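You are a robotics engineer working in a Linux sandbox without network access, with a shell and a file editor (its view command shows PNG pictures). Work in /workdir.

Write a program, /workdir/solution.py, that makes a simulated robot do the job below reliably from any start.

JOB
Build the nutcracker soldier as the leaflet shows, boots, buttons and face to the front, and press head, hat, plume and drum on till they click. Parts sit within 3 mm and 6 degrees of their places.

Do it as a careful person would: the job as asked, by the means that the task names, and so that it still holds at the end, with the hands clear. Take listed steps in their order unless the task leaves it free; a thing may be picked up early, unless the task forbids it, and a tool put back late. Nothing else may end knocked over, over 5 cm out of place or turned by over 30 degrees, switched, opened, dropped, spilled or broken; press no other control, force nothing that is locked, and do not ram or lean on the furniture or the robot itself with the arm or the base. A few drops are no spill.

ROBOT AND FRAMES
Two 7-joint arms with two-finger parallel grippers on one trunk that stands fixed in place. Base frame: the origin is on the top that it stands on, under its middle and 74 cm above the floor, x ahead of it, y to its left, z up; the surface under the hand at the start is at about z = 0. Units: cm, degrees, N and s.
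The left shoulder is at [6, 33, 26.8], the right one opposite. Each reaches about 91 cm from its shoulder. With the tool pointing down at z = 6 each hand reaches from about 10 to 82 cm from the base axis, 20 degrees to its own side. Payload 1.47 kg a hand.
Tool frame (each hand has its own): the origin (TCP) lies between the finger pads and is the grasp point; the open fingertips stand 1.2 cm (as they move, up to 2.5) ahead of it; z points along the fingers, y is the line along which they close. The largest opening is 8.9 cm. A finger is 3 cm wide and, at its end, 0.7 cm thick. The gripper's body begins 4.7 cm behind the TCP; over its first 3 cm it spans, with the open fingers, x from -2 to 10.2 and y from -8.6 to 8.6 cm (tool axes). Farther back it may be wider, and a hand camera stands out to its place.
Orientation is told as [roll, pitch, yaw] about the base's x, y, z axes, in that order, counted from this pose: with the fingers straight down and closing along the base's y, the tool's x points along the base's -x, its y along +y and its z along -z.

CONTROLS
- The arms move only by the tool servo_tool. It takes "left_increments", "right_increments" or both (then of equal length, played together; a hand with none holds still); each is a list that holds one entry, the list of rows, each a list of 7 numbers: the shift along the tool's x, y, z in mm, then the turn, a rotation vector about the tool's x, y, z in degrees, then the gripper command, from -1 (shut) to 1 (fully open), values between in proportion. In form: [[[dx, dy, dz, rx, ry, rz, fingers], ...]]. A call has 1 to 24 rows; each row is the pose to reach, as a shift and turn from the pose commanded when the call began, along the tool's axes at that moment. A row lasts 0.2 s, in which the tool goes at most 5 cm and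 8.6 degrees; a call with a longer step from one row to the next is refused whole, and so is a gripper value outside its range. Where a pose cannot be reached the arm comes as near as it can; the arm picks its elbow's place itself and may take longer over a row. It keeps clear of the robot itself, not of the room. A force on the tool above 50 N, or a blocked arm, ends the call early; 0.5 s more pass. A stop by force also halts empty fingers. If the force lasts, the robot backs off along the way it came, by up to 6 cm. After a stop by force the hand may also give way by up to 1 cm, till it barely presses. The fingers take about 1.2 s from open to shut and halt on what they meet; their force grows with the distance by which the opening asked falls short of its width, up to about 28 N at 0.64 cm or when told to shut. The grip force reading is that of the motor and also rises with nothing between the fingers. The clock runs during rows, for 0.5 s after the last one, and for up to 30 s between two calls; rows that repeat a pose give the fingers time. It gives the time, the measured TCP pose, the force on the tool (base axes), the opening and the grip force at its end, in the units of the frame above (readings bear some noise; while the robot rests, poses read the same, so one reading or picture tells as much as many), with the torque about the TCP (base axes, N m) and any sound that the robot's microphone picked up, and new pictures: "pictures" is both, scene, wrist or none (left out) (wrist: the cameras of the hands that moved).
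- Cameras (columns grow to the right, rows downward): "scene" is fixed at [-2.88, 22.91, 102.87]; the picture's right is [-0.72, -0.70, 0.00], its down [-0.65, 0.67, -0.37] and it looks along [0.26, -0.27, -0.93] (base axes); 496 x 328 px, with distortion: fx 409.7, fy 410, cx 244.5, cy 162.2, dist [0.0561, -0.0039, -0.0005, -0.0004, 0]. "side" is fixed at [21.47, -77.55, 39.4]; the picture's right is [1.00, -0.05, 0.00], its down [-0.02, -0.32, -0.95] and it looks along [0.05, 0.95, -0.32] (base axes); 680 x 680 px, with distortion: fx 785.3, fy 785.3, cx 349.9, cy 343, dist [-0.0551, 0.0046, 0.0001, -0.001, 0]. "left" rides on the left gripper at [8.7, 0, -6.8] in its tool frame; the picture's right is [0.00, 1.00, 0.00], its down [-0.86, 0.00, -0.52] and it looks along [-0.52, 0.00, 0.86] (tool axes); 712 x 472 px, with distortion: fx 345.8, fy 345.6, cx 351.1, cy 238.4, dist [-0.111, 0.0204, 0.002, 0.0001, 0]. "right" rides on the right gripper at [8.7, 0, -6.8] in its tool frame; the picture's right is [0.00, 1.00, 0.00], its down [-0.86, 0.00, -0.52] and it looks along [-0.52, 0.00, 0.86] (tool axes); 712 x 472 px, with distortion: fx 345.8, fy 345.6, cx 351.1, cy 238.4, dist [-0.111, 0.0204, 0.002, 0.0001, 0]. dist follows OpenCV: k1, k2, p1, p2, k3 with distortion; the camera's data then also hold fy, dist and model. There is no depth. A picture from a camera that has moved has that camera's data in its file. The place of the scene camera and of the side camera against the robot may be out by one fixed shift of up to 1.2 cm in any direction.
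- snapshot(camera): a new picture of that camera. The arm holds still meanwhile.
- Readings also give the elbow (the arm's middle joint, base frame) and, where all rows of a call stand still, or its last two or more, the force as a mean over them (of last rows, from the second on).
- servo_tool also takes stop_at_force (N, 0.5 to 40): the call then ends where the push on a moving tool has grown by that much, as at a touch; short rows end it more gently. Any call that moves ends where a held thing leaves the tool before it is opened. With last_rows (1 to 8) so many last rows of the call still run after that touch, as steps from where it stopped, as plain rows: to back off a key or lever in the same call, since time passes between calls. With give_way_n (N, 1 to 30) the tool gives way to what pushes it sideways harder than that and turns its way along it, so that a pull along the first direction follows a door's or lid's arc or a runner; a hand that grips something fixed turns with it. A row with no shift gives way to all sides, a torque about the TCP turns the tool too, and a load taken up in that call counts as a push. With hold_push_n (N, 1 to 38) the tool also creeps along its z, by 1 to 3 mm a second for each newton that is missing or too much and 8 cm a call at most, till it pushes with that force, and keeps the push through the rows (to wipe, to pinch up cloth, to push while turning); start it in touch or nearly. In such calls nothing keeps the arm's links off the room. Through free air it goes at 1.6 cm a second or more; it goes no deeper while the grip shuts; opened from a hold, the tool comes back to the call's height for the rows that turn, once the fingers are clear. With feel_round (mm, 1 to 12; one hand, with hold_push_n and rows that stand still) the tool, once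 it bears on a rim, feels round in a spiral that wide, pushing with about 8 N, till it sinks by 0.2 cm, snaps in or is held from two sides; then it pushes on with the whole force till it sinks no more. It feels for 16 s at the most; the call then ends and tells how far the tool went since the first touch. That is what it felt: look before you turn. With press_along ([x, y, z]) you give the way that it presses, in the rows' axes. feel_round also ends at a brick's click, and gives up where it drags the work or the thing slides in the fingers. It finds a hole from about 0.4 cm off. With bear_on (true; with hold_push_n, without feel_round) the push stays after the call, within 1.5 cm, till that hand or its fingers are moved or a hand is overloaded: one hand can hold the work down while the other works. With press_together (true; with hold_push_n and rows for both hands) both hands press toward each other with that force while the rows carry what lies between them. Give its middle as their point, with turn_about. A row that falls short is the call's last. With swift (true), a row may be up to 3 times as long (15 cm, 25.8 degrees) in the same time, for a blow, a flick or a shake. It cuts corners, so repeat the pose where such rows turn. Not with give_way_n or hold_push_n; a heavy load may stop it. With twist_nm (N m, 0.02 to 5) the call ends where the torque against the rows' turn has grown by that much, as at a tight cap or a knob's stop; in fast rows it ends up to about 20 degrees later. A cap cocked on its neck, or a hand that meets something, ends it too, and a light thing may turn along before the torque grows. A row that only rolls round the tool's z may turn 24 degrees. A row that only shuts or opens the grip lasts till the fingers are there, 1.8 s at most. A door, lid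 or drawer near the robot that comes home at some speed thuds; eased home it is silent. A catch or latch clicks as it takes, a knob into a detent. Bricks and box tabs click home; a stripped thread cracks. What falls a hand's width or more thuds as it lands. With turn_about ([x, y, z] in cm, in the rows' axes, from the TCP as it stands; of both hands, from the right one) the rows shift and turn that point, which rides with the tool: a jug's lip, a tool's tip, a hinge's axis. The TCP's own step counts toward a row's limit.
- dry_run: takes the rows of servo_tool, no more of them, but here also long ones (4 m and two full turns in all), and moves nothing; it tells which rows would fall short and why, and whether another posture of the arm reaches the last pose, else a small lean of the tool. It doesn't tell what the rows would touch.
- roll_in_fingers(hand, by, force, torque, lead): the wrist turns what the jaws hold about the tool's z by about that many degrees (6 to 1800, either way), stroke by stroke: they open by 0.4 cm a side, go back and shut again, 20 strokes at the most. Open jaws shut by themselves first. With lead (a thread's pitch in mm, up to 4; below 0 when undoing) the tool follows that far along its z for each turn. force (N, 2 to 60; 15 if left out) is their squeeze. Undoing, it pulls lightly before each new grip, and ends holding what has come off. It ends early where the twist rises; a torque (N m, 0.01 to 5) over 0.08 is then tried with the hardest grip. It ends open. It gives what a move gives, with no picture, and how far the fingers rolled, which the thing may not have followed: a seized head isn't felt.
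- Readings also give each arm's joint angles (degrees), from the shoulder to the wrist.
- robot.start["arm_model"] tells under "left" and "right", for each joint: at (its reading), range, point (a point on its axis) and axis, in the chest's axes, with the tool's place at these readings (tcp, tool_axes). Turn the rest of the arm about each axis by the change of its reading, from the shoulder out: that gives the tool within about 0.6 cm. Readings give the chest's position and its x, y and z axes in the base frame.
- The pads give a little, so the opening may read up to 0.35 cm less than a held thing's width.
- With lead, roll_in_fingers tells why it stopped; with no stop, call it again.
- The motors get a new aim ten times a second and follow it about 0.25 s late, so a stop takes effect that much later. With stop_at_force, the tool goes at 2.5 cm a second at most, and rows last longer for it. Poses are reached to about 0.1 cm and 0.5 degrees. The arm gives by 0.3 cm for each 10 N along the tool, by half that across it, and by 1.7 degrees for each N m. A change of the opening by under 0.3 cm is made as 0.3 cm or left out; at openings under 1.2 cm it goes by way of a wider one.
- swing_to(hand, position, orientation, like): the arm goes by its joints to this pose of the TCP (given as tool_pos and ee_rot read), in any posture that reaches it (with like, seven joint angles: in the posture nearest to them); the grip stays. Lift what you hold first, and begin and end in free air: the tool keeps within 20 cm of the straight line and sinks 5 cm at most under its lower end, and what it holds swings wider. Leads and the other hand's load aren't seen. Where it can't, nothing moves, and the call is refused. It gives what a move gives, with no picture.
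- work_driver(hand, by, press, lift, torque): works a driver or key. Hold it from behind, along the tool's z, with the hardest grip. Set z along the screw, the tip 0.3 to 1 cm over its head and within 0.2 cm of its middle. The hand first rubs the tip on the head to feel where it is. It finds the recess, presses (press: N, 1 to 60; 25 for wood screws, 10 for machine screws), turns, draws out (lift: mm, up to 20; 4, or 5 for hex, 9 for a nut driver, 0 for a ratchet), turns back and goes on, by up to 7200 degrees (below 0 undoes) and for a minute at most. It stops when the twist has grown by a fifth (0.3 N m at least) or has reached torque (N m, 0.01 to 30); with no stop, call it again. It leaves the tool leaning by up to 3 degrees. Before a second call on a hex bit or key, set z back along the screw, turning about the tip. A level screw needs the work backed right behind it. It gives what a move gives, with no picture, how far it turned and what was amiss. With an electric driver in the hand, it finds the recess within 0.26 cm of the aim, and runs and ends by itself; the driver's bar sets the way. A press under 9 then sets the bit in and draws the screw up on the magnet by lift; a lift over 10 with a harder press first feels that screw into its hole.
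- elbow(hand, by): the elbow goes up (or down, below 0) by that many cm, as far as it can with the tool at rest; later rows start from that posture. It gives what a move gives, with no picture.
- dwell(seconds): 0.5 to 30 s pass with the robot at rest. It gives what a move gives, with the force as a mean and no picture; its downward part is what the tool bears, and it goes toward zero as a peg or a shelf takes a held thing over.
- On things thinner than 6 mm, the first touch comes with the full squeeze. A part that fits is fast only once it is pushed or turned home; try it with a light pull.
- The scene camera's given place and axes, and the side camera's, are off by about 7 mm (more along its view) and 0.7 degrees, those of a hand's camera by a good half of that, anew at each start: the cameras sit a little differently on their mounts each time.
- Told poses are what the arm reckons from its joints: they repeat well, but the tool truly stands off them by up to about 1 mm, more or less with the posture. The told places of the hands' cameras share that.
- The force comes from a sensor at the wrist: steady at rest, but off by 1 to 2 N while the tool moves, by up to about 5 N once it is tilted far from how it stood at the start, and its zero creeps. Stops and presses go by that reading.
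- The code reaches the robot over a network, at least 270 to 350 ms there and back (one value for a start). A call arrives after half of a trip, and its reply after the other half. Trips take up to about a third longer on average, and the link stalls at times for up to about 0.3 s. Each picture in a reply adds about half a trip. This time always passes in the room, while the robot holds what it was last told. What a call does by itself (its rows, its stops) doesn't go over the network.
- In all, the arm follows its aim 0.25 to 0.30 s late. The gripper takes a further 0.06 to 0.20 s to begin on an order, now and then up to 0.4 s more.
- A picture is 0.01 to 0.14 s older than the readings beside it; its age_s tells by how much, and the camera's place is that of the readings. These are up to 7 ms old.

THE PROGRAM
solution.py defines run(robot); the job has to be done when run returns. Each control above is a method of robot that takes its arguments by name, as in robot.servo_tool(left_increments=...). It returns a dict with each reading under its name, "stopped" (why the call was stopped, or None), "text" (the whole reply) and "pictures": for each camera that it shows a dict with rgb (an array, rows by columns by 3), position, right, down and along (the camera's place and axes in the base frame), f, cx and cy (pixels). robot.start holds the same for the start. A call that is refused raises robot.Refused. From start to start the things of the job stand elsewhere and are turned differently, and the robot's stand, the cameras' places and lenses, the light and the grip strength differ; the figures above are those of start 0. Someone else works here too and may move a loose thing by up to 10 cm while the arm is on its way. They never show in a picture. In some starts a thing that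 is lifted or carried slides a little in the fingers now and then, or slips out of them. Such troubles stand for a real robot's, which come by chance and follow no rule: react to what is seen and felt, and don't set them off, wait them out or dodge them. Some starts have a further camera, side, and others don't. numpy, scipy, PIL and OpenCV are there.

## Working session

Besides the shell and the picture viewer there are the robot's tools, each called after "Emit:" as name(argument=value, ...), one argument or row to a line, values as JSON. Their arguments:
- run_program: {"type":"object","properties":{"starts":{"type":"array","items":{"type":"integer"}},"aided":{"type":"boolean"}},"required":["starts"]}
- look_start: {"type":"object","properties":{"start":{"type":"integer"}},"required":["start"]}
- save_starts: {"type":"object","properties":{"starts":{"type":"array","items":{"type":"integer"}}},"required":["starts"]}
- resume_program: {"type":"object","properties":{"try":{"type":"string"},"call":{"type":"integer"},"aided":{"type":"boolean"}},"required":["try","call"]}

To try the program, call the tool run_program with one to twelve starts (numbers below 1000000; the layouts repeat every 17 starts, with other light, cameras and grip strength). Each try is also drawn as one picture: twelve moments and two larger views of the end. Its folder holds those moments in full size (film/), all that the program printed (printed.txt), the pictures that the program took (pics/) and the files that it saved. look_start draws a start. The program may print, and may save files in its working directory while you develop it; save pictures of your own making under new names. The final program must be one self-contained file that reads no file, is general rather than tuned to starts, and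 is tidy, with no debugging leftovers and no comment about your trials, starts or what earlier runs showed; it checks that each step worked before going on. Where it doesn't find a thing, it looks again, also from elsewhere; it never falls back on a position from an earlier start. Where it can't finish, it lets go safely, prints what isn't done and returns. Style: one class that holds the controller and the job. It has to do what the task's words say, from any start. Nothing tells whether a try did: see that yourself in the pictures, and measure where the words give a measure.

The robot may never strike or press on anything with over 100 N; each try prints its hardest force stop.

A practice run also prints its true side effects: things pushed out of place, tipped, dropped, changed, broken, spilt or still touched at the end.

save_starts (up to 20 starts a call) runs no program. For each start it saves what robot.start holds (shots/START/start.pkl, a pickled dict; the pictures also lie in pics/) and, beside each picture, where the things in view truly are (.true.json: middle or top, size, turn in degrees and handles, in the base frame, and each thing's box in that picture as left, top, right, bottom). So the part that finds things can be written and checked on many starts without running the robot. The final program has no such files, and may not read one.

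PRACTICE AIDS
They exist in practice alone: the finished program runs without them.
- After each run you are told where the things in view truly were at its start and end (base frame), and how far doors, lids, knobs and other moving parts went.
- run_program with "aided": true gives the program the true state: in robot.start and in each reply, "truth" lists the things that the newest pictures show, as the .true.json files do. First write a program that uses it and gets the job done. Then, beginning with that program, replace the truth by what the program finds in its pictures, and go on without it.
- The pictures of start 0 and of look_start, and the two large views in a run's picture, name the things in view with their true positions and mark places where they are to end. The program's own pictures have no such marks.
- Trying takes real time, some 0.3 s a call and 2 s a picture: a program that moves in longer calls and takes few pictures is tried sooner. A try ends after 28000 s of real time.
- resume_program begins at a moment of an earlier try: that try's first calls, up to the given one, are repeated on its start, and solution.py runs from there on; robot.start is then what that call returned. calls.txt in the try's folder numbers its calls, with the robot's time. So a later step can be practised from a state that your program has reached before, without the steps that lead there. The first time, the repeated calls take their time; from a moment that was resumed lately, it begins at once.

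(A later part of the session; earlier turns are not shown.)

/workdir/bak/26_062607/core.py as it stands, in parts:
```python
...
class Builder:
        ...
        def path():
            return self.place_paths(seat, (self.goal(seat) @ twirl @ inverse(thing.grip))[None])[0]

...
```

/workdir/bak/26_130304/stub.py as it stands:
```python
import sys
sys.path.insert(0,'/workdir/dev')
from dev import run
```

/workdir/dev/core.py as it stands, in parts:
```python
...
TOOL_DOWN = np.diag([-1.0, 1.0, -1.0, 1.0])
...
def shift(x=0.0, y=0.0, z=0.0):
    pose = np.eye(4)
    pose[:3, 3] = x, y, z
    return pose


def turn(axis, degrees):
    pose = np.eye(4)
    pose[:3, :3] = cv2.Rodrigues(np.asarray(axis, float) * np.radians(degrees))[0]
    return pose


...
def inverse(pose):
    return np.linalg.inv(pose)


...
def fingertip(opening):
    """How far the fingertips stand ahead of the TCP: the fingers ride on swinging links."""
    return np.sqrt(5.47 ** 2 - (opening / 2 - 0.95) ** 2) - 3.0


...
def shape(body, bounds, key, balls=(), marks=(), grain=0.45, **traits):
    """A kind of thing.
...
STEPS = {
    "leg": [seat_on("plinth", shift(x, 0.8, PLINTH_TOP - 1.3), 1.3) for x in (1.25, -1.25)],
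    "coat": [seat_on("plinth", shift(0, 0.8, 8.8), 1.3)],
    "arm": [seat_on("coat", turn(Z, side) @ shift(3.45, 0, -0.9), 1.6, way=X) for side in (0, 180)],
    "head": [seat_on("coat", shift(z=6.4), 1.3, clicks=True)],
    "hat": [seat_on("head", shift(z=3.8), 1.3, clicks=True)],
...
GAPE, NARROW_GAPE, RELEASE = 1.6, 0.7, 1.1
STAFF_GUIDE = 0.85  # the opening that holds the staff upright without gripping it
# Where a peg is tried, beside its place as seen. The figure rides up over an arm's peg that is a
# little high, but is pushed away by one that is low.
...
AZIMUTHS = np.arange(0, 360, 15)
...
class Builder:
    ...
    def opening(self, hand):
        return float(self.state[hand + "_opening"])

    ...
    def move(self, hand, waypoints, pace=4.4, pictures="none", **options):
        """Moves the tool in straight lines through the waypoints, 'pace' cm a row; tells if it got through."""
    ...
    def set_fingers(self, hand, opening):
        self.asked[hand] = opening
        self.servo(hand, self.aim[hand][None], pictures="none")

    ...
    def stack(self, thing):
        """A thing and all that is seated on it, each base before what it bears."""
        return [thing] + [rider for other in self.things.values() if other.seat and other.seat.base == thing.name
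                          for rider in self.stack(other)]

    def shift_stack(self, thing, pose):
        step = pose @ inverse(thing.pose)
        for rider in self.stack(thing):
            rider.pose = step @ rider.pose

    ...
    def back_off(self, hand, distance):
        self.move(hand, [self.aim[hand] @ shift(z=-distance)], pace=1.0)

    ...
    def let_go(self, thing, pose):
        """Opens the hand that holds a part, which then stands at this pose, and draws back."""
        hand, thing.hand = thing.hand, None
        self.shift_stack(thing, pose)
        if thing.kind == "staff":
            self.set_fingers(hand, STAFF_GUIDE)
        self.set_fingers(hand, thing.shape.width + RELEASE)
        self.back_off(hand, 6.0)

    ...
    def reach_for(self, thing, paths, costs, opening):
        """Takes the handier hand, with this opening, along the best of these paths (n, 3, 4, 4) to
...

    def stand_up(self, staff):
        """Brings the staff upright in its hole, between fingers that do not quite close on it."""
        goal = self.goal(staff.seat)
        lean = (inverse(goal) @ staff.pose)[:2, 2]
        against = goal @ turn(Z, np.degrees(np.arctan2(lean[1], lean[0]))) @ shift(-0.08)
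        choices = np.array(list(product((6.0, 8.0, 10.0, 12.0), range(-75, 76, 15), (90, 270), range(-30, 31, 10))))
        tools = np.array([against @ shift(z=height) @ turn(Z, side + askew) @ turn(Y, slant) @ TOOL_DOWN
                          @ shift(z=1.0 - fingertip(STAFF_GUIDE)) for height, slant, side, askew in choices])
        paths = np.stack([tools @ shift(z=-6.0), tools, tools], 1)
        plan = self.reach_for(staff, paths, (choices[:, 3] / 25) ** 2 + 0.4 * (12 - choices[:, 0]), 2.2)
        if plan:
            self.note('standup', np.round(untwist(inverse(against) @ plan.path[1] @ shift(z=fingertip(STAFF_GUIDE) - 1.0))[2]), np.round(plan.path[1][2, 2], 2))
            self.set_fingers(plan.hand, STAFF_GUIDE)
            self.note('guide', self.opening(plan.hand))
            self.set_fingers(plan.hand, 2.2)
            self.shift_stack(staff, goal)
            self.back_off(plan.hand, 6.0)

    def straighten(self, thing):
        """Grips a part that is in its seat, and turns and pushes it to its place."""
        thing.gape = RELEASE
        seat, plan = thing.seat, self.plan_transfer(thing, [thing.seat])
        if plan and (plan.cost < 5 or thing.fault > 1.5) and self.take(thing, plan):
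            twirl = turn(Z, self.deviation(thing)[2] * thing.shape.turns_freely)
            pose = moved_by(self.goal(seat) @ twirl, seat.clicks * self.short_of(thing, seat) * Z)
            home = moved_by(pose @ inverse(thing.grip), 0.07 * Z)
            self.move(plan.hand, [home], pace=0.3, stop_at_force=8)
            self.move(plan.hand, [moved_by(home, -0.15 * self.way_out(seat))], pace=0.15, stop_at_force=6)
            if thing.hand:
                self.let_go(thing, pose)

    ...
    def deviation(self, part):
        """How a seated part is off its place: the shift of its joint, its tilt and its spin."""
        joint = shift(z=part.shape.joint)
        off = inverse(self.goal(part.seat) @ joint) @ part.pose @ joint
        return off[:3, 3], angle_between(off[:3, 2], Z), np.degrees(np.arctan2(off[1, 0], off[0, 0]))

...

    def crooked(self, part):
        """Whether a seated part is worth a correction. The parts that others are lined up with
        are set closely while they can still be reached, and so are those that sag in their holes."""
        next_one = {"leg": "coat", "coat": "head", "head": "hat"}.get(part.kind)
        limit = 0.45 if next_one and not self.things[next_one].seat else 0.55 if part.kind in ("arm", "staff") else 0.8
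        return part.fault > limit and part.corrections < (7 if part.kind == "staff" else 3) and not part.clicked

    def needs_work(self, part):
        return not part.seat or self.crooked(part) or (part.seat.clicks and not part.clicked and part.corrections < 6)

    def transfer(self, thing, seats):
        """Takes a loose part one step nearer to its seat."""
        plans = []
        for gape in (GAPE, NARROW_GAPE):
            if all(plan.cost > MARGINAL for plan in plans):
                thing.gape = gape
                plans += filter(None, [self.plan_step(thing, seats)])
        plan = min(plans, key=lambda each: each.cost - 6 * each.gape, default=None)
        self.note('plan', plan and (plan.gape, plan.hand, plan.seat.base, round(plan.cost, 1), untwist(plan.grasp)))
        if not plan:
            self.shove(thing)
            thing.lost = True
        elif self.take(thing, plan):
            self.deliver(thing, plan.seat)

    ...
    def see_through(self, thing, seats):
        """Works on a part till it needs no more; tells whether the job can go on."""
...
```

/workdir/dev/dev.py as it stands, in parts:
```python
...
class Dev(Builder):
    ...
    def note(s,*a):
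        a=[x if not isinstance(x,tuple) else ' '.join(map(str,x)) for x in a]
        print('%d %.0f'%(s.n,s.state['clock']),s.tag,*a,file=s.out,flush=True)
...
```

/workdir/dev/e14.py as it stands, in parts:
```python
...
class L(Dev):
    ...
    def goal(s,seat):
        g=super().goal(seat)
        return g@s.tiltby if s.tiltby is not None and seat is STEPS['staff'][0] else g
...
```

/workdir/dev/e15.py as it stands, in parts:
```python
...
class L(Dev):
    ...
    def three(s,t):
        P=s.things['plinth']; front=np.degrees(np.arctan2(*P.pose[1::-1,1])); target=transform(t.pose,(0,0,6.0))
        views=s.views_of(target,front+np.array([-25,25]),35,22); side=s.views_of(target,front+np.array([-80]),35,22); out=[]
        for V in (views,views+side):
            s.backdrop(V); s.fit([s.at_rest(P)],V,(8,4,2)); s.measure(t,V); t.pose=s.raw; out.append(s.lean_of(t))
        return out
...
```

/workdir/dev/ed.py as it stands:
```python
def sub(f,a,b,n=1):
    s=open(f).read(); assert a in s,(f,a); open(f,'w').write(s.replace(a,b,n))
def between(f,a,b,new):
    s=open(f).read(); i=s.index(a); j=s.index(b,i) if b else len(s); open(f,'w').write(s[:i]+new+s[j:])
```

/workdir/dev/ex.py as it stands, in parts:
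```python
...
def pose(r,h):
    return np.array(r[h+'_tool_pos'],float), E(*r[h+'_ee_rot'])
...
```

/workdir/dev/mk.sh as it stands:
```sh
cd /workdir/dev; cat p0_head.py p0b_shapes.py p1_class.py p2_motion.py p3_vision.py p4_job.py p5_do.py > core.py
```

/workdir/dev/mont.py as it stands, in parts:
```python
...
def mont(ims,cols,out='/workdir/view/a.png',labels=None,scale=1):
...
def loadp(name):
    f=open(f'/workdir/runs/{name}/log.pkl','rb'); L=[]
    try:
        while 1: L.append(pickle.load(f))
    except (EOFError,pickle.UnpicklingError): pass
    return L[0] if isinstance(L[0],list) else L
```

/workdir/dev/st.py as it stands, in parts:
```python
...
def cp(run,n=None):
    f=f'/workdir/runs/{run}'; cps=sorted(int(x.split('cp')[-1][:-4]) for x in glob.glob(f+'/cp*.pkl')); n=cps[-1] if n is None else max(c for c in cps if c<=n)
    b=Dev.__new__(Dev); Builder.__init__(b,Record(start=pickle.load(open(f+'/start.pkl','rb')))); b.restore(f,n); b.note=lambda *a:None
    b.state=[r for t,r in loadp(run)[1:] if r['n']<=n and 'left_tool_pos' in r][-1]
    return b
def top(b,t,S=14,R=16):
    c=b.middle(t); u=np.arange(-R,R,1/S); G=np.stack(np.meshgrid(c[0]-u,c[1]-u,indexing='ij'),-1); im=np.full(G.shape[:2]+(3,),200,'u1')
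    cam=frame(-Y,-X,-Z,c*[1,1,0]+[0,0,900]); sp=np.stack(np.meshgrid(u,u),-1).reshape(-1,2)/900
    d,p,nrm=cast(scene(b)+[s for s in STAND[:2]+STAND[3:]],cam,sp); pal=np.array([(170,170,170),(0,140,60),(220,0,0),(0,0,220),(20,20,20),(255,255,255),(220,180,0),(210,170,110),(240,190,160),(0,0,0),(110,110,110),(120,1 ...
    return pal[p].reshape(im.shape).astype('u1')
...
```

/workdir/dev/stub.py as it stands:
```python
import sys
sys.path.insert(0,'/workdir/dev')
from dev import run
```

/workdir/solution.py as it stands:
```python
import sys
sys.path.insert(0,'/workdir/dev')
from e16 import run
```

Emit:
run_program(
  starts=[0,1,3,4,5],
)

```text
start 0: the program ran to its end; ended at 898 s after 258 calls; force stops 0; side effects: none; picture: runs/028_start0/film.png
truly, at the start (base frame, cm): nutcracker plinth middle [27.9, 0.7, 1.6], turned -99.0 degrees; booted leg middle [27.8, 38.4, 1.1], turned 180.0 degrees; booted leg middle [21.4, 11.7, 4.8], turned -87.0 degrees; soldier coat middle [13.2, -0.2, 3.9], turned -19.0 degrees; soldier arm middle [4.2, 7.6, 3.7], turned 60.0 degrees; soldier arm middle [20.4, 35.2, 0.7], turned -81.0 degrees; gilt staff middle [28.7, 19.1, 8.3], turned -90.0 degrees; soldier head middle [18.4, -24.3, 2.6], turned -114.0 degrees; soldier hat middle [13.3, -13.8, 1.9], turned -120.0 degrees; hat plume middle [28.5, 25.0, 3.2], turned -90.0 degrees; toy drum middle [35.1, -27.6, 1.4], turned -72.0 degrees; nutcracker leaflet middle [50.3, 3.5, 13.3], turned -91.0 degrees; art brush middle [29.0, 48.2, 12.6], turned -72.0 degrees; art brush middle [30.0, 48.8, 12.6], turned -40.0 degrees; art brush middle [30.5, 50.5, 12.6], turned 8.0 degrees; drying rack middle [21.5, 22.0, 1.2], turned -90.0 degrees
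truly, at the end (base frame, cm): nutcracker plinth middle [28.0, 0.7, 1.6], turned -99.0 degrees; booted leg middle [27.8, 38.4, 1.1], turned 180.0 degrees; booted leg middle [21.4, 11.7, 4.8], turned -87.0 degrees; soldier coat middle [13.2, -0.2, 3.9], turned -19.0 degrees; soldier arm middle [4.2, 7.6, 3.7], turned 60.0 degrees; soldier arm middle [20.4, 35.2, 0.7], turned -81.0 degrees; gilt staff middle [27.7, 6.8, 8.2], turned -69.0 degrees; soldier head middle [18.4, -24.3, 2.6], turned -114.0 degrees; soldier hat middle [13.3, -13.8, 1.9], turned -120.0 degrees; hat plume middle [28.5, 25.0, 3.2], turned -90.0 degrees; toy drum middle [35.1, -27.6, 1.4], turned -72.0 degrees
Not done: staff, plume, coat, hat, drum, head, one leg, other leg, one arm, other arm
real 713 cpu 70 mem 214

start 1: the program ran to its end; ended at 1158 s after 360 calls; force stops 0; side effects: none; picture: runs/028_start1/film.png
truly, at the start (base frame, cm): nutcracker plinth middle [38.7, -1.9, 1.6], turned -80.0 degrees; booted leg middle [46.2, 21.0, 1.1], turned 170.0 degrees; booted leg middle [18.6, 22.6, 4.8], turned -32.0 degrees; soldier coat middle [13.8, 5.1, 3.9], turned -91.0 degrees; soldier arm middle [21.7, 6.0, 3.7], turned 104.0 degrees; soldier arm middle [29.1, 38.7, 3.7], turned 48.0 degrees; gilt staff middle [42.2, 25.1, 8.3], turned -88.0 degrees; soldier head middle [25.3, -11.0, 1.9], turned -147.0 degrees; soldier hat middle [40.5, -14.4, 1.9], turned -161.0 degrees; hat plume middle [41.8, 30.9, 3.2], turned -88.0 degrees; toy drum middle [29.6, -22.5, 1.4], turned -117.0 degrees; nutcracker leaflet middle [57.6, 7.2, 13.3], turned -89.0 degrees; drying rack middle [34.9, 27.7, 1.2], turned -88.0 degrees; wood stain tin middle [36.5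, -44.0, 5.9], turned -105.0 degrees; art brush middle [39.0, 53.2, 12.6], turned -72.0 degrees; art brush middle [40.0, 53.8, 12.6], turned -40.0 degrees
truly, at the end (base frame, cm): nutcracker plinth middle [38.7, -1.9, 1.6], turned -80.0 degrees; booted leg middle [46.2, 21.0, 1.1], turned 170.0 degrees; booted leg middle [18.6, 22.6, 4.8], turned -32.0 degrees; soldier coat middle [13.8, 5.1, 3.9], turned -91.0 degrees; soldier arm middle [21.7, 6.0, 3.7], turned 104.0 degrees; soldier arm middle [29.1, 38.7, 3.7], turned 48.0 degrees; gilt staff middle [36.6, 3.2, 8.2], turned 67.0 degrees; soldier head middle [25.3, -11.0, 1.9], turned -147.0 degrees; soldier hat middle [40.5, -14.4, 1.9], turned -161.0 degrees; hat plume middle [41.8, 30.9, 3.2], turned -88.0 degrees; toy drum middle [29.6, -22.5, 1.4], turned -117.0 degrees
Not done: plume, coat, hat, drum, head, one leg, other leg, one arm, other arm
real 981 cpu 87 mem 213

start 3: the program ran to its end; ended at 1110 s after 326 calls; force stops 0; side effects: none; picture: runs/028_start3/film.png
truly, at the start (base frame, cm): nutcracker plinth middle [34.3, 11.5, 1.6], turned 119.0 degrees; booted leg middle [45.9, 28.8, 1.1], turned -124.0 degrees; booted leg middle [29.0, 27.7, 4.8], turned 74.0 degrees; soldier coat middle [19.9, -18.1, 3.9], turned -44.0 degrees; soldier arm middle [46.7, 51.1, 3.7], turned 119.0 degrees; soldier arm middle [48.4, 45.0, 3.7], turned -19.0 degrees; gilt staff middle [41.8, 35.6, 8.3], turned -91.0 degrees; soldier head middle [25.2, -5.8, 1.9], turned 70.0 degrees; soldier hat middle [42.6, -3.8, 1.9], turned 138.0 degrees; hat plume middle [41.8, 41.5, 3.2], turned -91.0 degrees; toy drum middle [35.9, -16.7, 1.4], turned 6.0 degrees; art brush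 middle [44.0, 63.2, 12.6], turned -72.0 degrees; art brush middle [45.0, 63.8, 12.6], turned -40.0 degrees; art brush middle [45.5, 65.5, 12.6], turned 8.0 degrees; art brush middle [44.8, 66.5, 12.5], turned 5.0 degrees; nutcracker leaflet middle [64.1, 15.8, 13.3], turned -90.0 degrees
truly, at the end (base frame, cm): nutcracker plinth middle [34.3, 11.6, 1.6], turned 119.0 degrees; booted leg middle [45.9, 28.8, 1.1], turned -124.0 degrees; booted leg middle [29.0, 27.7, 4.8], turned 74.0 degrees; soldier coat middle [19.9, -18.1, 3.9], turned -44.0 degrees; soldier arm middle [46.7, 51.1, 3.7], turned 119.0 degrees; soldier arm middle [48.4, 45.0, 3.7], turned -19.0 degrees; gilt staff middle [38.1, 7.3, 8.2], turned 108.0 degrees; soldier head middle [25.2, -5.8, 1.9], turned 70.0 degrees; soldier hat middle [42.6, -3.8, 1.9], turned 138.0 degrees; hat plume middle [41.7, 41.5, 3.2], turned -91.0 degrees; toy drum middle [35.9, -16.7, 1.4], turned 6.0 degrees
Not done: plume, coat, hat, drum, head, one leg, other leg, one arm, other arm
real 926 cpu 86 mem 214

start 4: the program ran to its end; ended at 1186 s after 358 calls; force stops 0; side effects: none; picture: runs/028_start4/film.png
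truly, at the start (base frame, cm): nutcracker plinth middle [31.6, -3.6, 1.6], turned -79.0 degrees; booted leg middle [26.4, 11.3, 1.0], turned 36.0 degrees; booted leg middle [18.1, -10.6, 4.8], turned -72.0 degrees; soldier coat middle [5.6, -10.5, 3.9], turned 127.0 degrees; soldier arm middle [20.3, 35.3, 3.7], turned 57.0 degrees; soldier arm middle [11.2, 20.7, 3.7], turned -139.0 degrees; gilt staff middle [34.3, 21.2, 8.3], turned -85.0 degrees; soldier head middle [13.4, -21.9, 2.6], turned -58.0 degrees; soldier hat middle [29.8, -16.7, 1.9], turned -145.0 degrees; hat plume middle [33.7, 27.1, 3.2], turned -85.0 degrees; toy drum middle [26.1, -31.9, 1.4], turned -174.0 degrees; nutcracker leaflet middle [52.3, -3.5, 13.3], turned -98.0 degrees; drying rack middle [27.0, 23.5, 1.2], turned -85.0 degrees; art brush middle [34.0, 48.2, 12.6], turned -72.0 degrees; art brush middle [35.0, 48.8, 12.6], turned -40.0 degrees; art brush middle [35.5, 50.5, 12.6], turned 8.0 degrees
truly, at the end (base frame, cm): nutcracker plinth middle [35.0, 0.2, 1.6], turned -80.0 degrees; booted leg middle [26.4, 11.3, 1.0], turned 36.0 degrees; booted leg middle [18.1, -10.6, 4.8], turned -72.0 degrees; soldier coat middle [5.6, -10.5, 3.9], turned 127.0 degrees; soldier arm middle [20.3, 35.3, 3.7], turned 57.0 degrees; soldier arm middle [11.2, 20.7, 3.7], turned -139.0 degrees; gilt staff middle [33.0, 5.3, 8.2], turned -18.0 degrees; soldier head middle [13.4, -21.9, 2.6], turned -58.0 degrees; soldier hat middle [29.8, -16.7, 1.9], turned -145.0 degrees; hat plume middle [33.7, 27.1, 3.2], turned -85.0 degrees; toy drum middle [26.1, -31.9, 1.4], turned -174.0 degrees
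Not done: plume, coat, hat, drum, head, one leg, other leg, one arm, other arm
real 978 cpu 82 mem 232

start 5: the program ran to its end; ended at 1024 s after 322 calls; force stops 0; side effects: none; picture: runs/028_start5/film.png
truly, at the start (base frame, cm): nutcracker plinth middle [35.5, -1.6, 1.6], turned -51.0 degrees; booted leg middle [18.5, 26.1, 2.3], turned 108.0 degrees; booted leg middle [45.1, 18.5, 4.8], turned 63.0 degrees; soldier coat middle [31.8, -35.5, 3.9], turned -39.0 degrees; soldier arm middle [15.0, 4.2, 3.7], turned -111.0 degrees; soldier arm middle [17.7, 17.1, 3.7], turned -109.0 degrees; gilt staff middle [38.1, 22.3, 8.3], turned -90.0 degrees; soldier head middle [24.2, -16.5, 2.6], turned -78.0 degrees; soldier hat middle [21.1, -6.4, 1.9], turned -91.0 degrees; hat plume middle [38.2, 28.3, 3.2], turned -90.0 degrees; toy drum middle [36.0, -18.3, 1.4], turned -80.0 degrees; nutcracker leaflet middle [58.3, 2.9, 13.3], turned -89.0 degrees; drying rack middle [31.1, 25.4, 1.2], turned -90.0 degrees; art brush middle [39.0, 48.2, 12.6], turned -72.0 degrees; art brush middle [40.0, 48.8, 12.6], turned -40.0 degrees; art brush middle [40.5, 50.5, 12.6], turned 8.0 degrees
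truly, at the end (base frame, cm): nutcracker plinth middle [35.5, -1.5, 1.6], turned -51.0 degrees; booted leg middle [18.4, 26.1, 2.3], turned 109.0 degrees; booted leg middle [45.1, 18.5, 4.8], turned 63.0 degrees; soldier coat middle [31.8, -35.5, 3.9], turned -39.0 degrees; soldier arm middle [15.0, 4.2, 3.7], turned -111.0 degrees; soldier arm middle [17.7, 17.1, 3.7], turned -109.0 degrees; gilt staff middle [30.9, 1.9, 8.2], turned 73.0 degrees; soldier head middle [24.2, -16.5, 2.6], turned -78.0 degrees; soldier hat middle [21.1, -6.4, 1.9], turned -91.0 degrees; hat plume middle [38.2, 28.3, 3.2], turned -90.0 degrees; toy drum middle [36.0, -18.3, 1.4], turned -80.0 degrees
Not done: plume, coat, hat, drum, head, one leg, other leg, one arm, other arm
real 847 cpu 72 mem 214
```

```bash
cd /workdir/dev; cat > q43.py <<'EOF'
import json,glob,sys,numpy as np,collections
G=collections.defaultdict(list)
for f in sorted(glob.glob('/workdir/runs/%s*/trials.txt'%sys.argv[1])):
    for l in open(f):
        t=json.loads(l); t['run']=f.split('start')[1].split('/')[0]
        if t['m']=='push': G[t['h'],t['over'],abs(t['ask'])].append(t)
for k in sorted(G): print(k,' '.join('%s:%.1f>(%.1f,%.1f)'%(t['run'],t['before'][0],*t['after']) for t in sorted(G[k],key=lambda t:np.hypot(*t['after']))))
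print(np.std([t['miss'] for v in G.values() for t in v]))
EOF
python q43.py 028
```

```text
(7.0, -0.05, 0.0) 5:2.9>(-0.1,-0.0) 1:2.9>(-0.1,-0.1) 3:3.2>(-0.1,-0.2) 1:3.1>(0.8,-1.9) 5:3.1>(1.1,1.9) 1:2.5>(0.2,2.2) 1:3.2>(0.9,2.6)
(7.0, -0.05, 25.0) 0:1.4>(0.1,0.0) 5:3.4>(-0.4,0.3) 1:2.3>(1.5,0.7) 5:2.3>(1.0,1.6) 3:2.7>(1.7,-2.0) 0:3.1>(2.3,2.1)
(7.0, 0.05, 0.0) 4:1.4>(-1.7,-0.5) 0:2.8>(-0.1,2.8) 5:2.2>(-1.4,2.8)
(7.0, 0.05, 25.0) 5:3.1>(0.8,-1.2) 4:1.8>(-0.3,1.5) 0:2.9>(1.4,-1.1) 4:2.9>(1.2,-1.5) 5:3.0>(1.0,2.5) 5:3.5>(1.6,-2.5) 3:3.1>(1.6,-2.5) 4:2.4>(-2.7,1.5) 1:3.4>(-0.5,-3.1)
(7.0, 0.15, 0.0) 3:2.0>(-0.2,0.4) 1:2.7>(-1.0,0.0) 4:2.3>(-1.2,-0.8) 4:2.9>(-1.6,-0.1) 0:2.8>(-1.6,0.2) 3:3.3>(-1.8,-0.6) 3:1.5>(-2.0,0.9) 0:1.6>(-2.1,-0.8) 4:1.8>(-2.0,-1.4) 3:2.6>(-1.3,2.5) 4:2.4>(-3.2,0.2) 1:2.1>(-2.0,2.6)
(7.0, 0.15, 25.0) 3:3.3>(-1.2,0.0) 4:2.2>(-1.3,-0.6) 4:1.8>(-1.2,-1.8) 4:3.0>(0.1,-2.4) 1:3.3>(-0.3,-2.8) 3:2.2>(-0.2,3.1) 1:2.8>(0.9,3.0) 3:2.9>(-0.4,-3.2) 3:2.4>(0.2,-3.3)
(10.5, -0.05, 0.0) 3:3.3>(0.1,0.2) 0:2.6>(0.9,1.1) 4:3.2>(0.4,1.6) 4:3.0>(0.4,-1.8) 4:1.5>(-0.3,-2.2)
(10.5, -0.05, 25.0) 1:1.7>(0.2,0.2) 5:2.2>(0.3,-0.6) 0:3.1>(1.3,-1.6) 3:3.0>(1.4,2.5) 4:1.8>(-2.9,0.9) 3:2.0>(-3.1,-0.2) 0:3.0>(1.9,-2.5) 5:2.2>(1.6,3.0)
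(10.5, 0.05, 0.0) 1:2.2>(-0.2,-0.0) 1:3.0>(-0.2,0.4) 1:2.4>(-0.5,1.5) 4:1.5>(-1.7,0.4) 3:3.3>(-0.6,-2.2) 3:2.3>(0.3,2.4) 4:2.5>(-0.3,2.4) 1:1.3>(-2.4,0.3) 1:3.1>(-2.5,0.4) 3:2.2>(-2.5,-1.0) 4:2.0>(-0.7,2.8)
(10.5, 0.05, 25.0) 4:1.7>(0.1,0.1) 3:3.1>(0.4,1.3) 0:2.2>(0.7,2.5)
(10.5, 0.15, 0.0) 0:2.6>(0.7,0.3) 1:2.8>(-1.3,0.0) 3:1.9>(1.5,0.2) 3:3.1>(-1.9,-0.4) 3:1.4>(-1.4,-1.5) 3:2.8>(-0.4,-2.2) 5:2.7>(-0.1,-2.2) 0:2.0>(-0.8,2.5) 0:3.1>(-0.4,-2.8) 5:2.5>(-2.4,1.7)
(10.5, 0.15, 25.0) 0:1.8>(0.1,0.2) 4:1.6>(-1.5,-0.4) 4:3.2>(-0.4,1.8) 1:3.2>(0.7,2.1) 5:1.4>(-1.7,1.5) 5:3.4>(0.7,-3.0) 1:2.8>(0.5,3.1) 4:1.6>(-3.2,-0.2)
0.03331160315957604
```

```bash
cd /workdir/dev; cat > e17.py <<'EOF'
"""staff alone: grips at the knob, and deliberate rests against the wall"""
from dev import *
import dev,json,e15
class L(e15.L):
    def build(s):
        t=s.things['staff']; rng=np.random.default_rng(int(s.first['left_tool_pos'][0]*100)); s.see_through(t,STEPS['staff']); log=open('trials.txt','w')
        two,now=s.three(t)
        for k in range(30):
            if not t.seat: break
            g=s.goal(t.seat); a=np.hypot(*now); head=np.degrees(np.arctan2(now[1],now[0])); knob=bool(rng.random()<.5); tilt=float(rng.choice([0,.8,-.8]))
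            tip=g@turn(Z,head)@shift(z=.7)@turn(Y,a)@shift(z=-.7)@turn(Z,-head); w=1.4 if knob else .6
            ch=list(product([-15,-30] if knob else [-75,-60],rng.uniform(0,360,4)))
            tools=np.array([tip@shift(z=14.2 if knob else 10.5)@turn(Z,az)@turn(Y,sl)@TOOL_DOWN@shift(z=1.0-fingertip(w)) for sl,az in ch])
            p=s.reach_for(t,np.stack([tools@shift(z=-6.0),tools,tools],1),np.zeros(len(tools)),w+1.2)
            if not p: continue
            s.set_fingers(p.hand,0.0); op=s.opening(p.hand)
            z=g[:3,:3].T@p.path[1][:3,2]; az=np.degrees(np.arctan2(z[1],z[0]))
            end=g@turn(Z,az)@shift(.08*np.sign(tilt),0,1.38)@turn(Y,tilt)@shift(z=-1.38)@turn(Z,-az)
            s.move(p.hand,[end@inverse(tip)@s.aim[p.hand]],pace=0.1)
            s.set_fingers(p.hand,w+.25); g2=s.opening(p.hand); s.set_fingers(p.hand,w+1.2); s.back_off(p.hand,6.0); before=now; two,now=s.three(t); R=turn(Z,-az)[:2,:2]
            print(json.dumps(dict(m='push',h='knob' if knob else 'shaft',over=tilt,ask=0,before=[a],after=(R@now).tolist(),miss=0,op=[op,g2],fault=t.fault)),file=log,flush=True)
def run(robot): dev.run(robot,L)
EOF
sed 's/from dev import run/from e17 import run/' stub.py > ../solution.py; python -c "import e17"
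```

```text
(no output)
```

Emit:
run_program(
  starts=[0,1,3,4],
  aided=true,
)

```text
start 0: the program ran to its end; ended at 1369 s after 460 calls; force stops 0; side effects: none; picture: runs/029_start0/film.png
truly, at the start (base frame, cm): nutcracker plinth middle [27.9, 0.7, 1.6], turned -99.0 degrees; booted leg middle [27.8, 38.4, 1.1], turned 180.0 degrees; booted leg middle [21.4, 11.7, 4.8], turned -87.0 degrees; soldier coat middle [13.2, -0.2, 3.9], turned -19.0 degrees; soldier arm middle [4.2, 7.6, 3.7], turned 60.0 degrees; soldier arm middle [20.4, 35.2, 0.7], turned -81.0 degrees; gilt staff middle [28.7, 19.1, 8.3], turned -90.0 degrees; soldier head middle [18.4, -24.3, 2.6], turned -114.0 degrees; soldier hat middle [13.3, -13.8, 1.9], turned -120.0 degrees; hat plume middle [28.5, 25.0, 3.2], turned -90.0 degrees; toy drum middle [35.1, -27.6, 1.4], turned -72.0 degrees; nutcracker leaflet middle [50.3, 3.5, 13.3], turned -91.0 degrees; art brush middle [29.0, 48.2, 12.6], turned -72.0 degrees; art brush middle [30.0, 48.8, 12.6], turned -40.0 degrees; art brush middle [30.5, 50.5, 12.6], turned 8.0 degrees; drying rack middle [21.5, 22.0, 1.2], turned -90.0 degrees
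truly, at the end (base frame, cm): nutcracker plinth middle [24.0, -4.3, 1.6], turned -102.0 degrees; booted leg middle [27.8, 38.4, 1.1], turned 180.0 degrees; booted leg middle [21.4, 11.7, 4.8], turned -87.0 degrees; soldier coat middle [13.2, -0.2, 3.9], turned -19.0 degrees; soldier arm middle [4.2, 7.6, 3.7], turned 60.0 degrees; soldier arm middle [20.4, 35.2, 0.7], turned -81.0 degrees; gilt staff middle [24.0, 1.5, 8.2], turned -27.0 degrees; soldier head middle [18.4, -24.3, 2.6], turned -114.0 degrees; soldier hat middle [13.3, -13.8, 1.9], turned -120.0 degrees; hat plume middle [28.5, 25.0, 3.2], turned -90.0 degrees; toy drum middle [35.1, -27.6, 1.4], turned -72.0 degrees
Not done: plume, coat, hat, drum, head, one leg, other leg, one arm, other arm
real 1374 cpu 93 mem 232

start 1: the program ran to its end; ended at 1362 s after 480 calls; force stops 0; side effects: none; picture: runs/029_start1/film.png
truly, at the start (base frame, cm): nutcracker plinth middle [38.7, -1.9, 1.6], turned -80.0 degrees; booted leg middle [46.2, 21.0, 1.1], turned 170.0 degrees; booted leg middle [18.6, 22.6, 4.8], turned -32.0 degrees; soldier coat middle [13.8, 5.1, 3.9], turned -91.0 degrees; soldier arm middle [21.7, 6.0, 3.7], turned 104.0 degrees; soldier arm middle [29.1, 38.7, 3.7], turned 48.0 degrees; gilt staff middle [42.2, 25.1, 8.3], turned -88.0 degrees; soldier head middle [25.3, -11.0, 1.9], turned -147.0 degrees; soldier hat middle [40.5, -14.4, 1.9], turned -161.0 degrees; hat plume middle [41.8, 30.9, 3.2], turned -88.0 degrees; toy drum middle [29.6, -22.5, 1.4], turned -117.0 degrees; nutcracker leaflet middle [57.6, 7.2, 13.3], turned -89.0 degrees; drying rack middle [34.9, 27.7, 1.2], turned -88.0 degrees; wood stain tin middle [36.5, -44.0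, 5.9], turned -105.0 degrees; art brush middle [39.0, 53.2, 12.6], turned -72.0 degrees; art brush middle [40.0, 53.8, 12.6], turned -40.0 degrees
truly, at the end (base frame, cm): nutcracker plinth middle [38.7, -1.9, 1.6], turned -80.0 degrees; booted leg middle [46.2, 21.0, 1.1], turned 170.0 degrees; booted leg middle [18.6, 22.6, 4.8], turned -32.0 degrees; soldier coat middle [13.8, 5.1, 3.9], turned -91.0 degrees; soldier arm middle [21.7, 6.0, 3.7], turned 104.0 degrees; soldier arm middle [29.1, 38.7, 3.7], turned 48.0 degrees; gilt staff middle [36.5, 3.7, 8.2], turned 71.0 degrees; soldier head middle [25.3, -11.0, 1.9], turned -147.0 degrees; soldier hat middle [40.5, -14.4, 1.9], turned -161.0 degrees; hat plume middle [41.8, 30.9, 3.2], turned -88.0 degrees; toy drum middle [29.6, -22.5, 1.4], turned -117.0 degrees
Not done: staff, plume, coat, hat, drum, head, one leg, other leg, one arm, other arm
real 1322 cpu 93 mem 210

start 3: the program ran to its end; ended at 1181 s after 411 calls; force stops 0; side effects: none; picture: runs/029_start3/film.png
truly, at the start (base frame, cm): nutcracker plinth middle [34.3, 11.5, 1.6], turned 119.0 degrees; booted leg middle [45.9, 28.8, 1.1], turned -124.0 degrees; booted leg middle [29.0, 27.7, 4.8], turned 74.0 degrees; soldier coat middle [19.9, -18.1, 3.9], turned -44.0 degrees; soldier arm middle [46.7, 51.1, 3.7], turned 119.0 degrees; soldier arm middle [48.4, 45.0, 3.7], turned -19.0 degrees; gilt staff middle [41.8, 35.6, 8.3], turned -91.0 degrees; soldier head middle [25.2, -5.8, 1.9], turned 70.0 degrees; soldier hat middle [42.6, -3.8, 1.9], turned 138.0 degrees; hat plume middle [41.8, 41.5, 3.2], turned -91.0 degrees; toy drum middle [35.9, -16.7, 1.4], turned 6.0 degrees; art brush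 middle [44.0, 63.2, 12.6], turned -72.0 degrees; art brush middle [45.0, 63.8, 12.6], turned -40.0 degrees; art brush middle [45.5, 65.5, 12.6], turned 8.0 degrees; art brush middle [44.8, 66.5, 12.5], turned 5.0 degrees; nutcracker leaflet middle [64.1, 15.8, 13.3], turned -90.0 degrees
truly, at the end (base frame, cm): nutcracker plinth middle [25.2, 10.8, 1.6], turned 123.0 degrees; booted leg middle [45.9, 28.8, 1.1], turned -124.0 degrees; booted leg middle [29.0, 27.7, 4.8], turned 74.0 degrees; soldier coat middle [19.9, -18.1, 3.9], turned -44.0 degrees; soldier arm middle [46.7, 51.1, 3.7], turned 119.0 degrees; soldier arm middle [48.4, 45.0, 3.7], turned -19.0 degrees; gilt staff middle [29.0, 6.6, 8.2], turned 117.0 degrees; soldier head middle [25.2, -5.8, 1.9], turned 70.0 degrees; soldier hat middle [42.6, -3.8, 1.9], turned 138.0 degrees; hat plume middle [41.8, 41.5, 3.2], turned -91.0 degrees; toy drum middle [35.9, -16.7, 1.4], turned 6.0 degrees
Not done: plume, coat, hat, drum, head, one leg, other leg, one arm, other arm
real 1182 cpu 86 mem 229

start 4: the program ran to its end; ended at 1741 s after 614 calls; force stops 0; side effects: none; picture: runs/029_start4/film.png
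truly, at the start (base frame, cm): nutcracker plinth middle [31.6, -3.6, 1.6], turned -79.0 degrees; booted leg middle [26.4, 11.3, 1.0], turned 36.0 degrees; booted leg middle [18.1, -10.6, 4.8], turned -72.0 degrees; soldier coat middle [5.6, -10.5, 3.9], turned 127.0 degrees; soldier arm middle [20.3, 35.3, 3.7], turned 57.0 degrees; soldier arm middle [11.2, 20.7, 3.7], turned -139.0 degrees; gilt staff middle [34.3, 21.2, 8.3], turned -85.0 degrees; soldier head middle [13.4, -21.9, 2.6], turned -58.0 degrees; soldier hat middle [29.8, -16.7, 1.9], turned -145.0 degrees; hat plume middle [33.7, 27.1, 3.2], turned -85.0 degrees; toy drum middle [26.1, -31.9, 1.4], turned -174.0 degrees; nutcracker leaflet middle [52.3, -3.5, 13.3], turned -98.0 degrees; drying rack middle [27.0, 23.5, 1.2], turned -85.0 degrees; art brush middle [34.0, 48.2, 12.6], turned -72.0 degrees; art brush middle [35.0, 48.8, 12.6], turned -40.0 degrees; art brush middle [35.5, 50.5, 12.6], turned 8.0 degrees
truly, at the end (base frame, cm): nutcracker plinth middle [25.4, -5.2, 1.6], turned -81.0 degrees; booted leg middle [26.4, 11.3, 1.0], turned 36.0 degrees; booted leg middle [18.1, -10.6, 4.8], turned -72.0 degrees; soldier coat middle [5.6, -10.5, 3.9], turned 127.0 degrees; soldier arm middle [20.3, 35.3, 3.7], turned 57.0 degrees; soldier arm middle [11.2, 20.7, 3.7], turned -139.0 degrees; gilt staff middle [23.1, 0.1, 8.2], turned -17.0 degrees; soldier head middle [13.4, -21.9, 2.6], turned -58.0 degrees; soldier hat middle [29.8, -16.7, 1.9], turned -145.0 degrees; hat plume middle [33.7, 27.1, 3.2], turned -85.0 degrees; toy drum middle [26.1, -31.9, 1.4], turned -174.0 degrees
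Not done: plume, coat, hat, drum, head, one leg, other leg, one arm, other arm
real 1643 cpu 96 mem 229
```

```bash
cd /workdir/dev; export OMP_NUM_THREADS=1; python q43.py 029 | sed -e 's/[0-9]*:[0-9.]*>//g'; python - <<'EOF'
from rp import *
for run in ('029_start0','029_start3','029_start4','026_start1004'):
    L=loadp(run); last=None
    for t,r in L[1:]:
        for q in r.get('truth') or []:
            if 'plinth' in q['name']:
                c=np.array(q['centre'])
                if last is not None and np.linalg.norm(c-last)>.35: print(run,ln,r['n'],t,last,c)
                last=c; ln=r['n']
EOF
```

```text
('knob', -0.8, 0) (-0.2,0.0) (0.2,-0.2) (0.2,0.2) (-0.4,0.1) (-0.5,0.2) (-0.6,0.1) (-0.7,-0.1) (-1.0,-0.1) (-1.2,0.2) (1.3,0.3) (-1.5,0.5) (-1.6,0.7) (-1.2,-1.4) (1.7,0.7) (2.1,0.8) (-2.3,0.1) (-2.3,0.1) (-2.3,1.0) (-2.9,0.1) (-2.9,0.7)
('knob', 0.0, 0) (-0.0,-0.1) (0.1,0.1) (-0.2,-0.1) (-0.1,0.2) (0.1,0.3) (0.3,0.3) (-0.2,-0.4) (-0.3,-0.6) (-0.2,0.7) (-0.9,0.5) (0.6,-1.3) (-1.2,-0.7) (1.5,-0.7) (1.4,-0.9) (-1.0,1.6) (-1.5,1.1) (0.9,-1.7) (1.8,-1.2) (-1.8,-1.1) (-2.3,-0.2) (-2.3,1.1) (2.6,0.9) (3.3,0.3)
('knob', 0.8, 0) (-0.2,-0.0) (0.2,0.2) (-0.3,-0.0) (-0.3,0.3) (-0.4,-0.2) (-0.3,-0.5) (-0.6,0.0) (0.7,0.0) (0.8,0.0) (-1.1,0.4) (1.4,-0.0) (1.3,-0.8) (1.6,0.4) (1.6,-0.8) (-1.9,0.4) (-2.0,0.3) (2.5,0.6) (2.6,0.3) (2.8,-0.6) (-3.0,-0.3) (-3.0,0.4) (1.9,2.7)
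('shaft', -0.8, 0) (-0.1,0.0) (0.3,-0.0) (0.1,-0.3) (-0.2,-0.3) (0.5,-0.1) (0.4,-0.3) (0.5,-0.1) (-1.2,-0.3) (-1.3,0.2) (-1.9,-0.5) (-2.2,-0.4) (2.3,0.5) (2.6,-0.1) (2.7,0.3) (-2.7,0.6) (3.0,0.1) (-3.1,-0.4) (3.1,-0.7)
('shaft', 0.0, 0) (-0.0,-0.1) (0.1,0.1) (0.1,0.0) (-0.1,0.1) (0.1,-0.2) (0.0,0.2) (-0.1,-0.3) (0.0,0.3) (-0.4,-0.0) (-0.7,0.3) (-1.2,0.5) (1.3,-0.5) (-1.9,-0.1) (2.0,0.1) (-2.2,-0.4) (1.4,-1.8) (2.4,0.1) (2.8,-0.6) (-2.8,-0.9) (-2.9,0.6)
('shaft', 0.8, 0) (0.1,0.0) (0.1,-0.1) (-0.3,-0.0) (-0.2,0.3) (0.5,-0.0) (0.6,0.3) (0.8,-0.1) (1.0,-0.1) (1.3,0.2) (1.4,-0.3) (1.7,0.3) (-2.1,-0.2) (2.2,-0.3) (2.7,-0.0) (2.9,0.5) (2.9,-0.0)
0.0
029_start0 15 16 survey [27.9  0.7  1.6] [23.9 -4.1  1.6]
029_start3 16 17 survey [34.3 11.5  1.6] [27.7 10.6  1.6]
029_start3 17 18 survey [27.7 10.6  1.6] [25.2 10.3  1.6]
029_start4 15 16 survey [31.6 -3.6  1.6] [26.5 -5.   1.6]
029_start4 16 17 survey [26.5 -5.   1.6] [25.3 -5.4  1.6]
026_start1004 15 16 survey [38.7 -1.9  1.6] [34.3 -4.2  1.6]
```

```bash
cd /workdir/dev; export OMP_NUM_THREADS=1; cat > e.py <<'EOF'
from ed import *
f='p5_do.py'
between(f,"    def stand_up(self","    def straighten(self",'''    def stand_up(self, staff):
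        """Grips the staff high up, as it leans in its hole, brings it upright and eases the fingers off it."""
        upright = self.goal(staff.seat) @ turn(Z, self.deviation(staff)[2])
        choices = np.array([(height, side * slant, azimuth) for (height, slant), side, azimuth
                            in product(STAFF_HOLDS, (-1, 1), AZIMUTHS)])
        tools = np.array([staff.pose @ shift(z=height) @ turn(Z, azimuth) @ turn(Y, slant) @ TOOL_DOWN
                          @ shift(z=1.0 - fingertip(1.0)) for height, slant, azimuth in choices])
        plan = self.reach_for(staff, np.stack([tools @ shift(z=-6.0), tools, tools], 1), -0.15 * choices[:, 0], 2.4)
        if plan:
            self.set_fingers(plan.hand, 0.0)
            self.note('standup', self.opening(plan.hand), np.round(plan.path[1][2, 2:], 2))
            self.move(plan.hand, [upright @ inverse(staff.pose) @ self.aim[plan.hand]], pace=0.1)
            self.set_fingers(plan.hand, self.opening(plan.hand) + EASING)
            self.set_fingers(plan.hand, 2.4)
            self.shift_stack(staff, upright)
            self.back_off(plan.hand, 6.0)

''')
between(f,"    def crooked(self","    def transfer(self",'''    def crooked(self, part):
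        """Whether a seated part is worth a correction. The parts that others are lined up with
        are set closely while they can still be reached, and so are the arms, which sag."""
        next_one = {"leg": "coat", "coat": "head", "head": "hat"}.get(part.kind)
        close = 0.45 if next_one and not self.things[next_one].seat else 0.55 if part.kind == "arm" else 0.8
        return part.fault > (close if part.corrections < 3 else 0.8) and part.corrections < 7 and not part.clicked

    def needs_work(self, part):
        return not part.seat or self.crooked(part) or (part.seat.clicks and not part.clicked and part.corrections < 10)

''')
sub(f,"thing.fault > 1.5) and","thing.fault > 1) and")
sub(f,"self.set_fingers(hand, STAFF_GUIDE)","self.set_fingers(hand, thing.shape.width + EASING)")
sub('p0b_shapes.py',"STAFF_GUIDE = 0.85  # the opening that holds the staff upright without gripping it\n",'''EASING = 0.25  # by so much the fingers open first, so that they guide the staff without gripping it
# Heights and slants at which the fingers hold either the knob of a staff that stands, or its shaft alone.
STAFF_HOLDS = ((14.2, 15), (14.2, 30), (10.5, 60), (10.5, 75), (8.5, 30), (8.5, 45))
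''')
EOF
python e.py; sh mk.sh; grep -n STAFF_GUIDE core.py; python - <<'EOF'
from st import *
b=cp('026_start1002',400); t=b.things['other arm']; print(t.pose, b.things['leaflet'].pose[:3,3], [ (s.points.min(0),s.points.max(0)) for s in b.things['leaflet'].shape.bounds])
L=loadp('026_start1002'); ims=[top(b,t,14,16)]
P=[(r['n'],p['rgb']) for _,r in L[1:] if 'pictures' in r and 400<r['n']<423 for p in r['pictures'].values()]
ims+=[cv2.resize(p,(676,448)) for n,p in P[-3:]]
ims[0]=cv2.copyMakeBorder(ims[0],0,0,114,114,cv2.BORDER_CONSTANT)
mont(ims,2)
EOF
cat mont.py | head -20
```

```text
[[ 0.04 -0.05 -1.   49.2 ]
 [-0.94  0.34 -0.05 25.19]
 [ 0.34  0.94 -0.03  1.13]
 [ 0.    0.    0.    1.  ]] [52.12  5.18 -0.1 ] [(array([-21.5 ,  -9.91,  -1.5 ]), array([21.5 ,  8.45, 27.  ])), (array([-21.,   0.,   0.]), array([21., 12., 16.]))]
import cv2,numpy as np,pickle,sys
def mont(ims,cols,out='/workdir/view/a.png',labels=None,scale=1):
    H=max(i.shape[0] for i in ims); W=max(i.shape[1] for i in ims); rows=-(-len(ims)//cols)
    M=np.zeros((rows*H,cols*W,3),np.uint8)
    for k,i in enumerate(ims):
        i=np.ascontiguousarray(i).copy()
        if labels: cv2.putText(i,str(labels[k]),(4,16),0,.55,(255,255,0),1,cv2.LINE_AA)
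        M[k//cols*H:k//cols*H+i.shape[0],k%cols*W:k%cols*W+i.shape[1]]=i
    if scale!=1: M=cv2.resize(M,None,fx=scale,fy=scale,interpolation=cv2.INTER_AREA if scale<1 else cv2.INTER_CUBIC)
    cv2.imwrite(out,M[...,::-1])
def load(run):
    import glob
    return pickle.load(open(glob.glob(f'/workdir/runs/{run:03d}_*/log.pkl')[0],'rb'))
def pics(log): return [(t,c,p) for t,r in log for c,p in r.get('pictures',{}).items()]
def proj(p,X):
    X=np.asarray(X,float)-p['position']; z=X@p['along']; x=X@p['right']/z; y=X@p['down']/z
    k1,k2,p1,p2,k3=p['dist']; r=x*x+y*y; d=1+r*(k1+r*(k2+r*k3))
    return np.stack([p['f']*(x*d+2*p1*x*y+p2*(r+2*x*x))+p['cx'],p['fy']*(y*d+p1*(r+2*y*y)+2*p2*x*y)+p['cy']],-1)
def rect(p,o,u,v,ur,vr,s=30,grid=1,gamma=.6):
    U,V=np.meshgrid(np.arange(ur[0],ur[1],1/s),np.arange(vr[0],vr[1],1/s))
```

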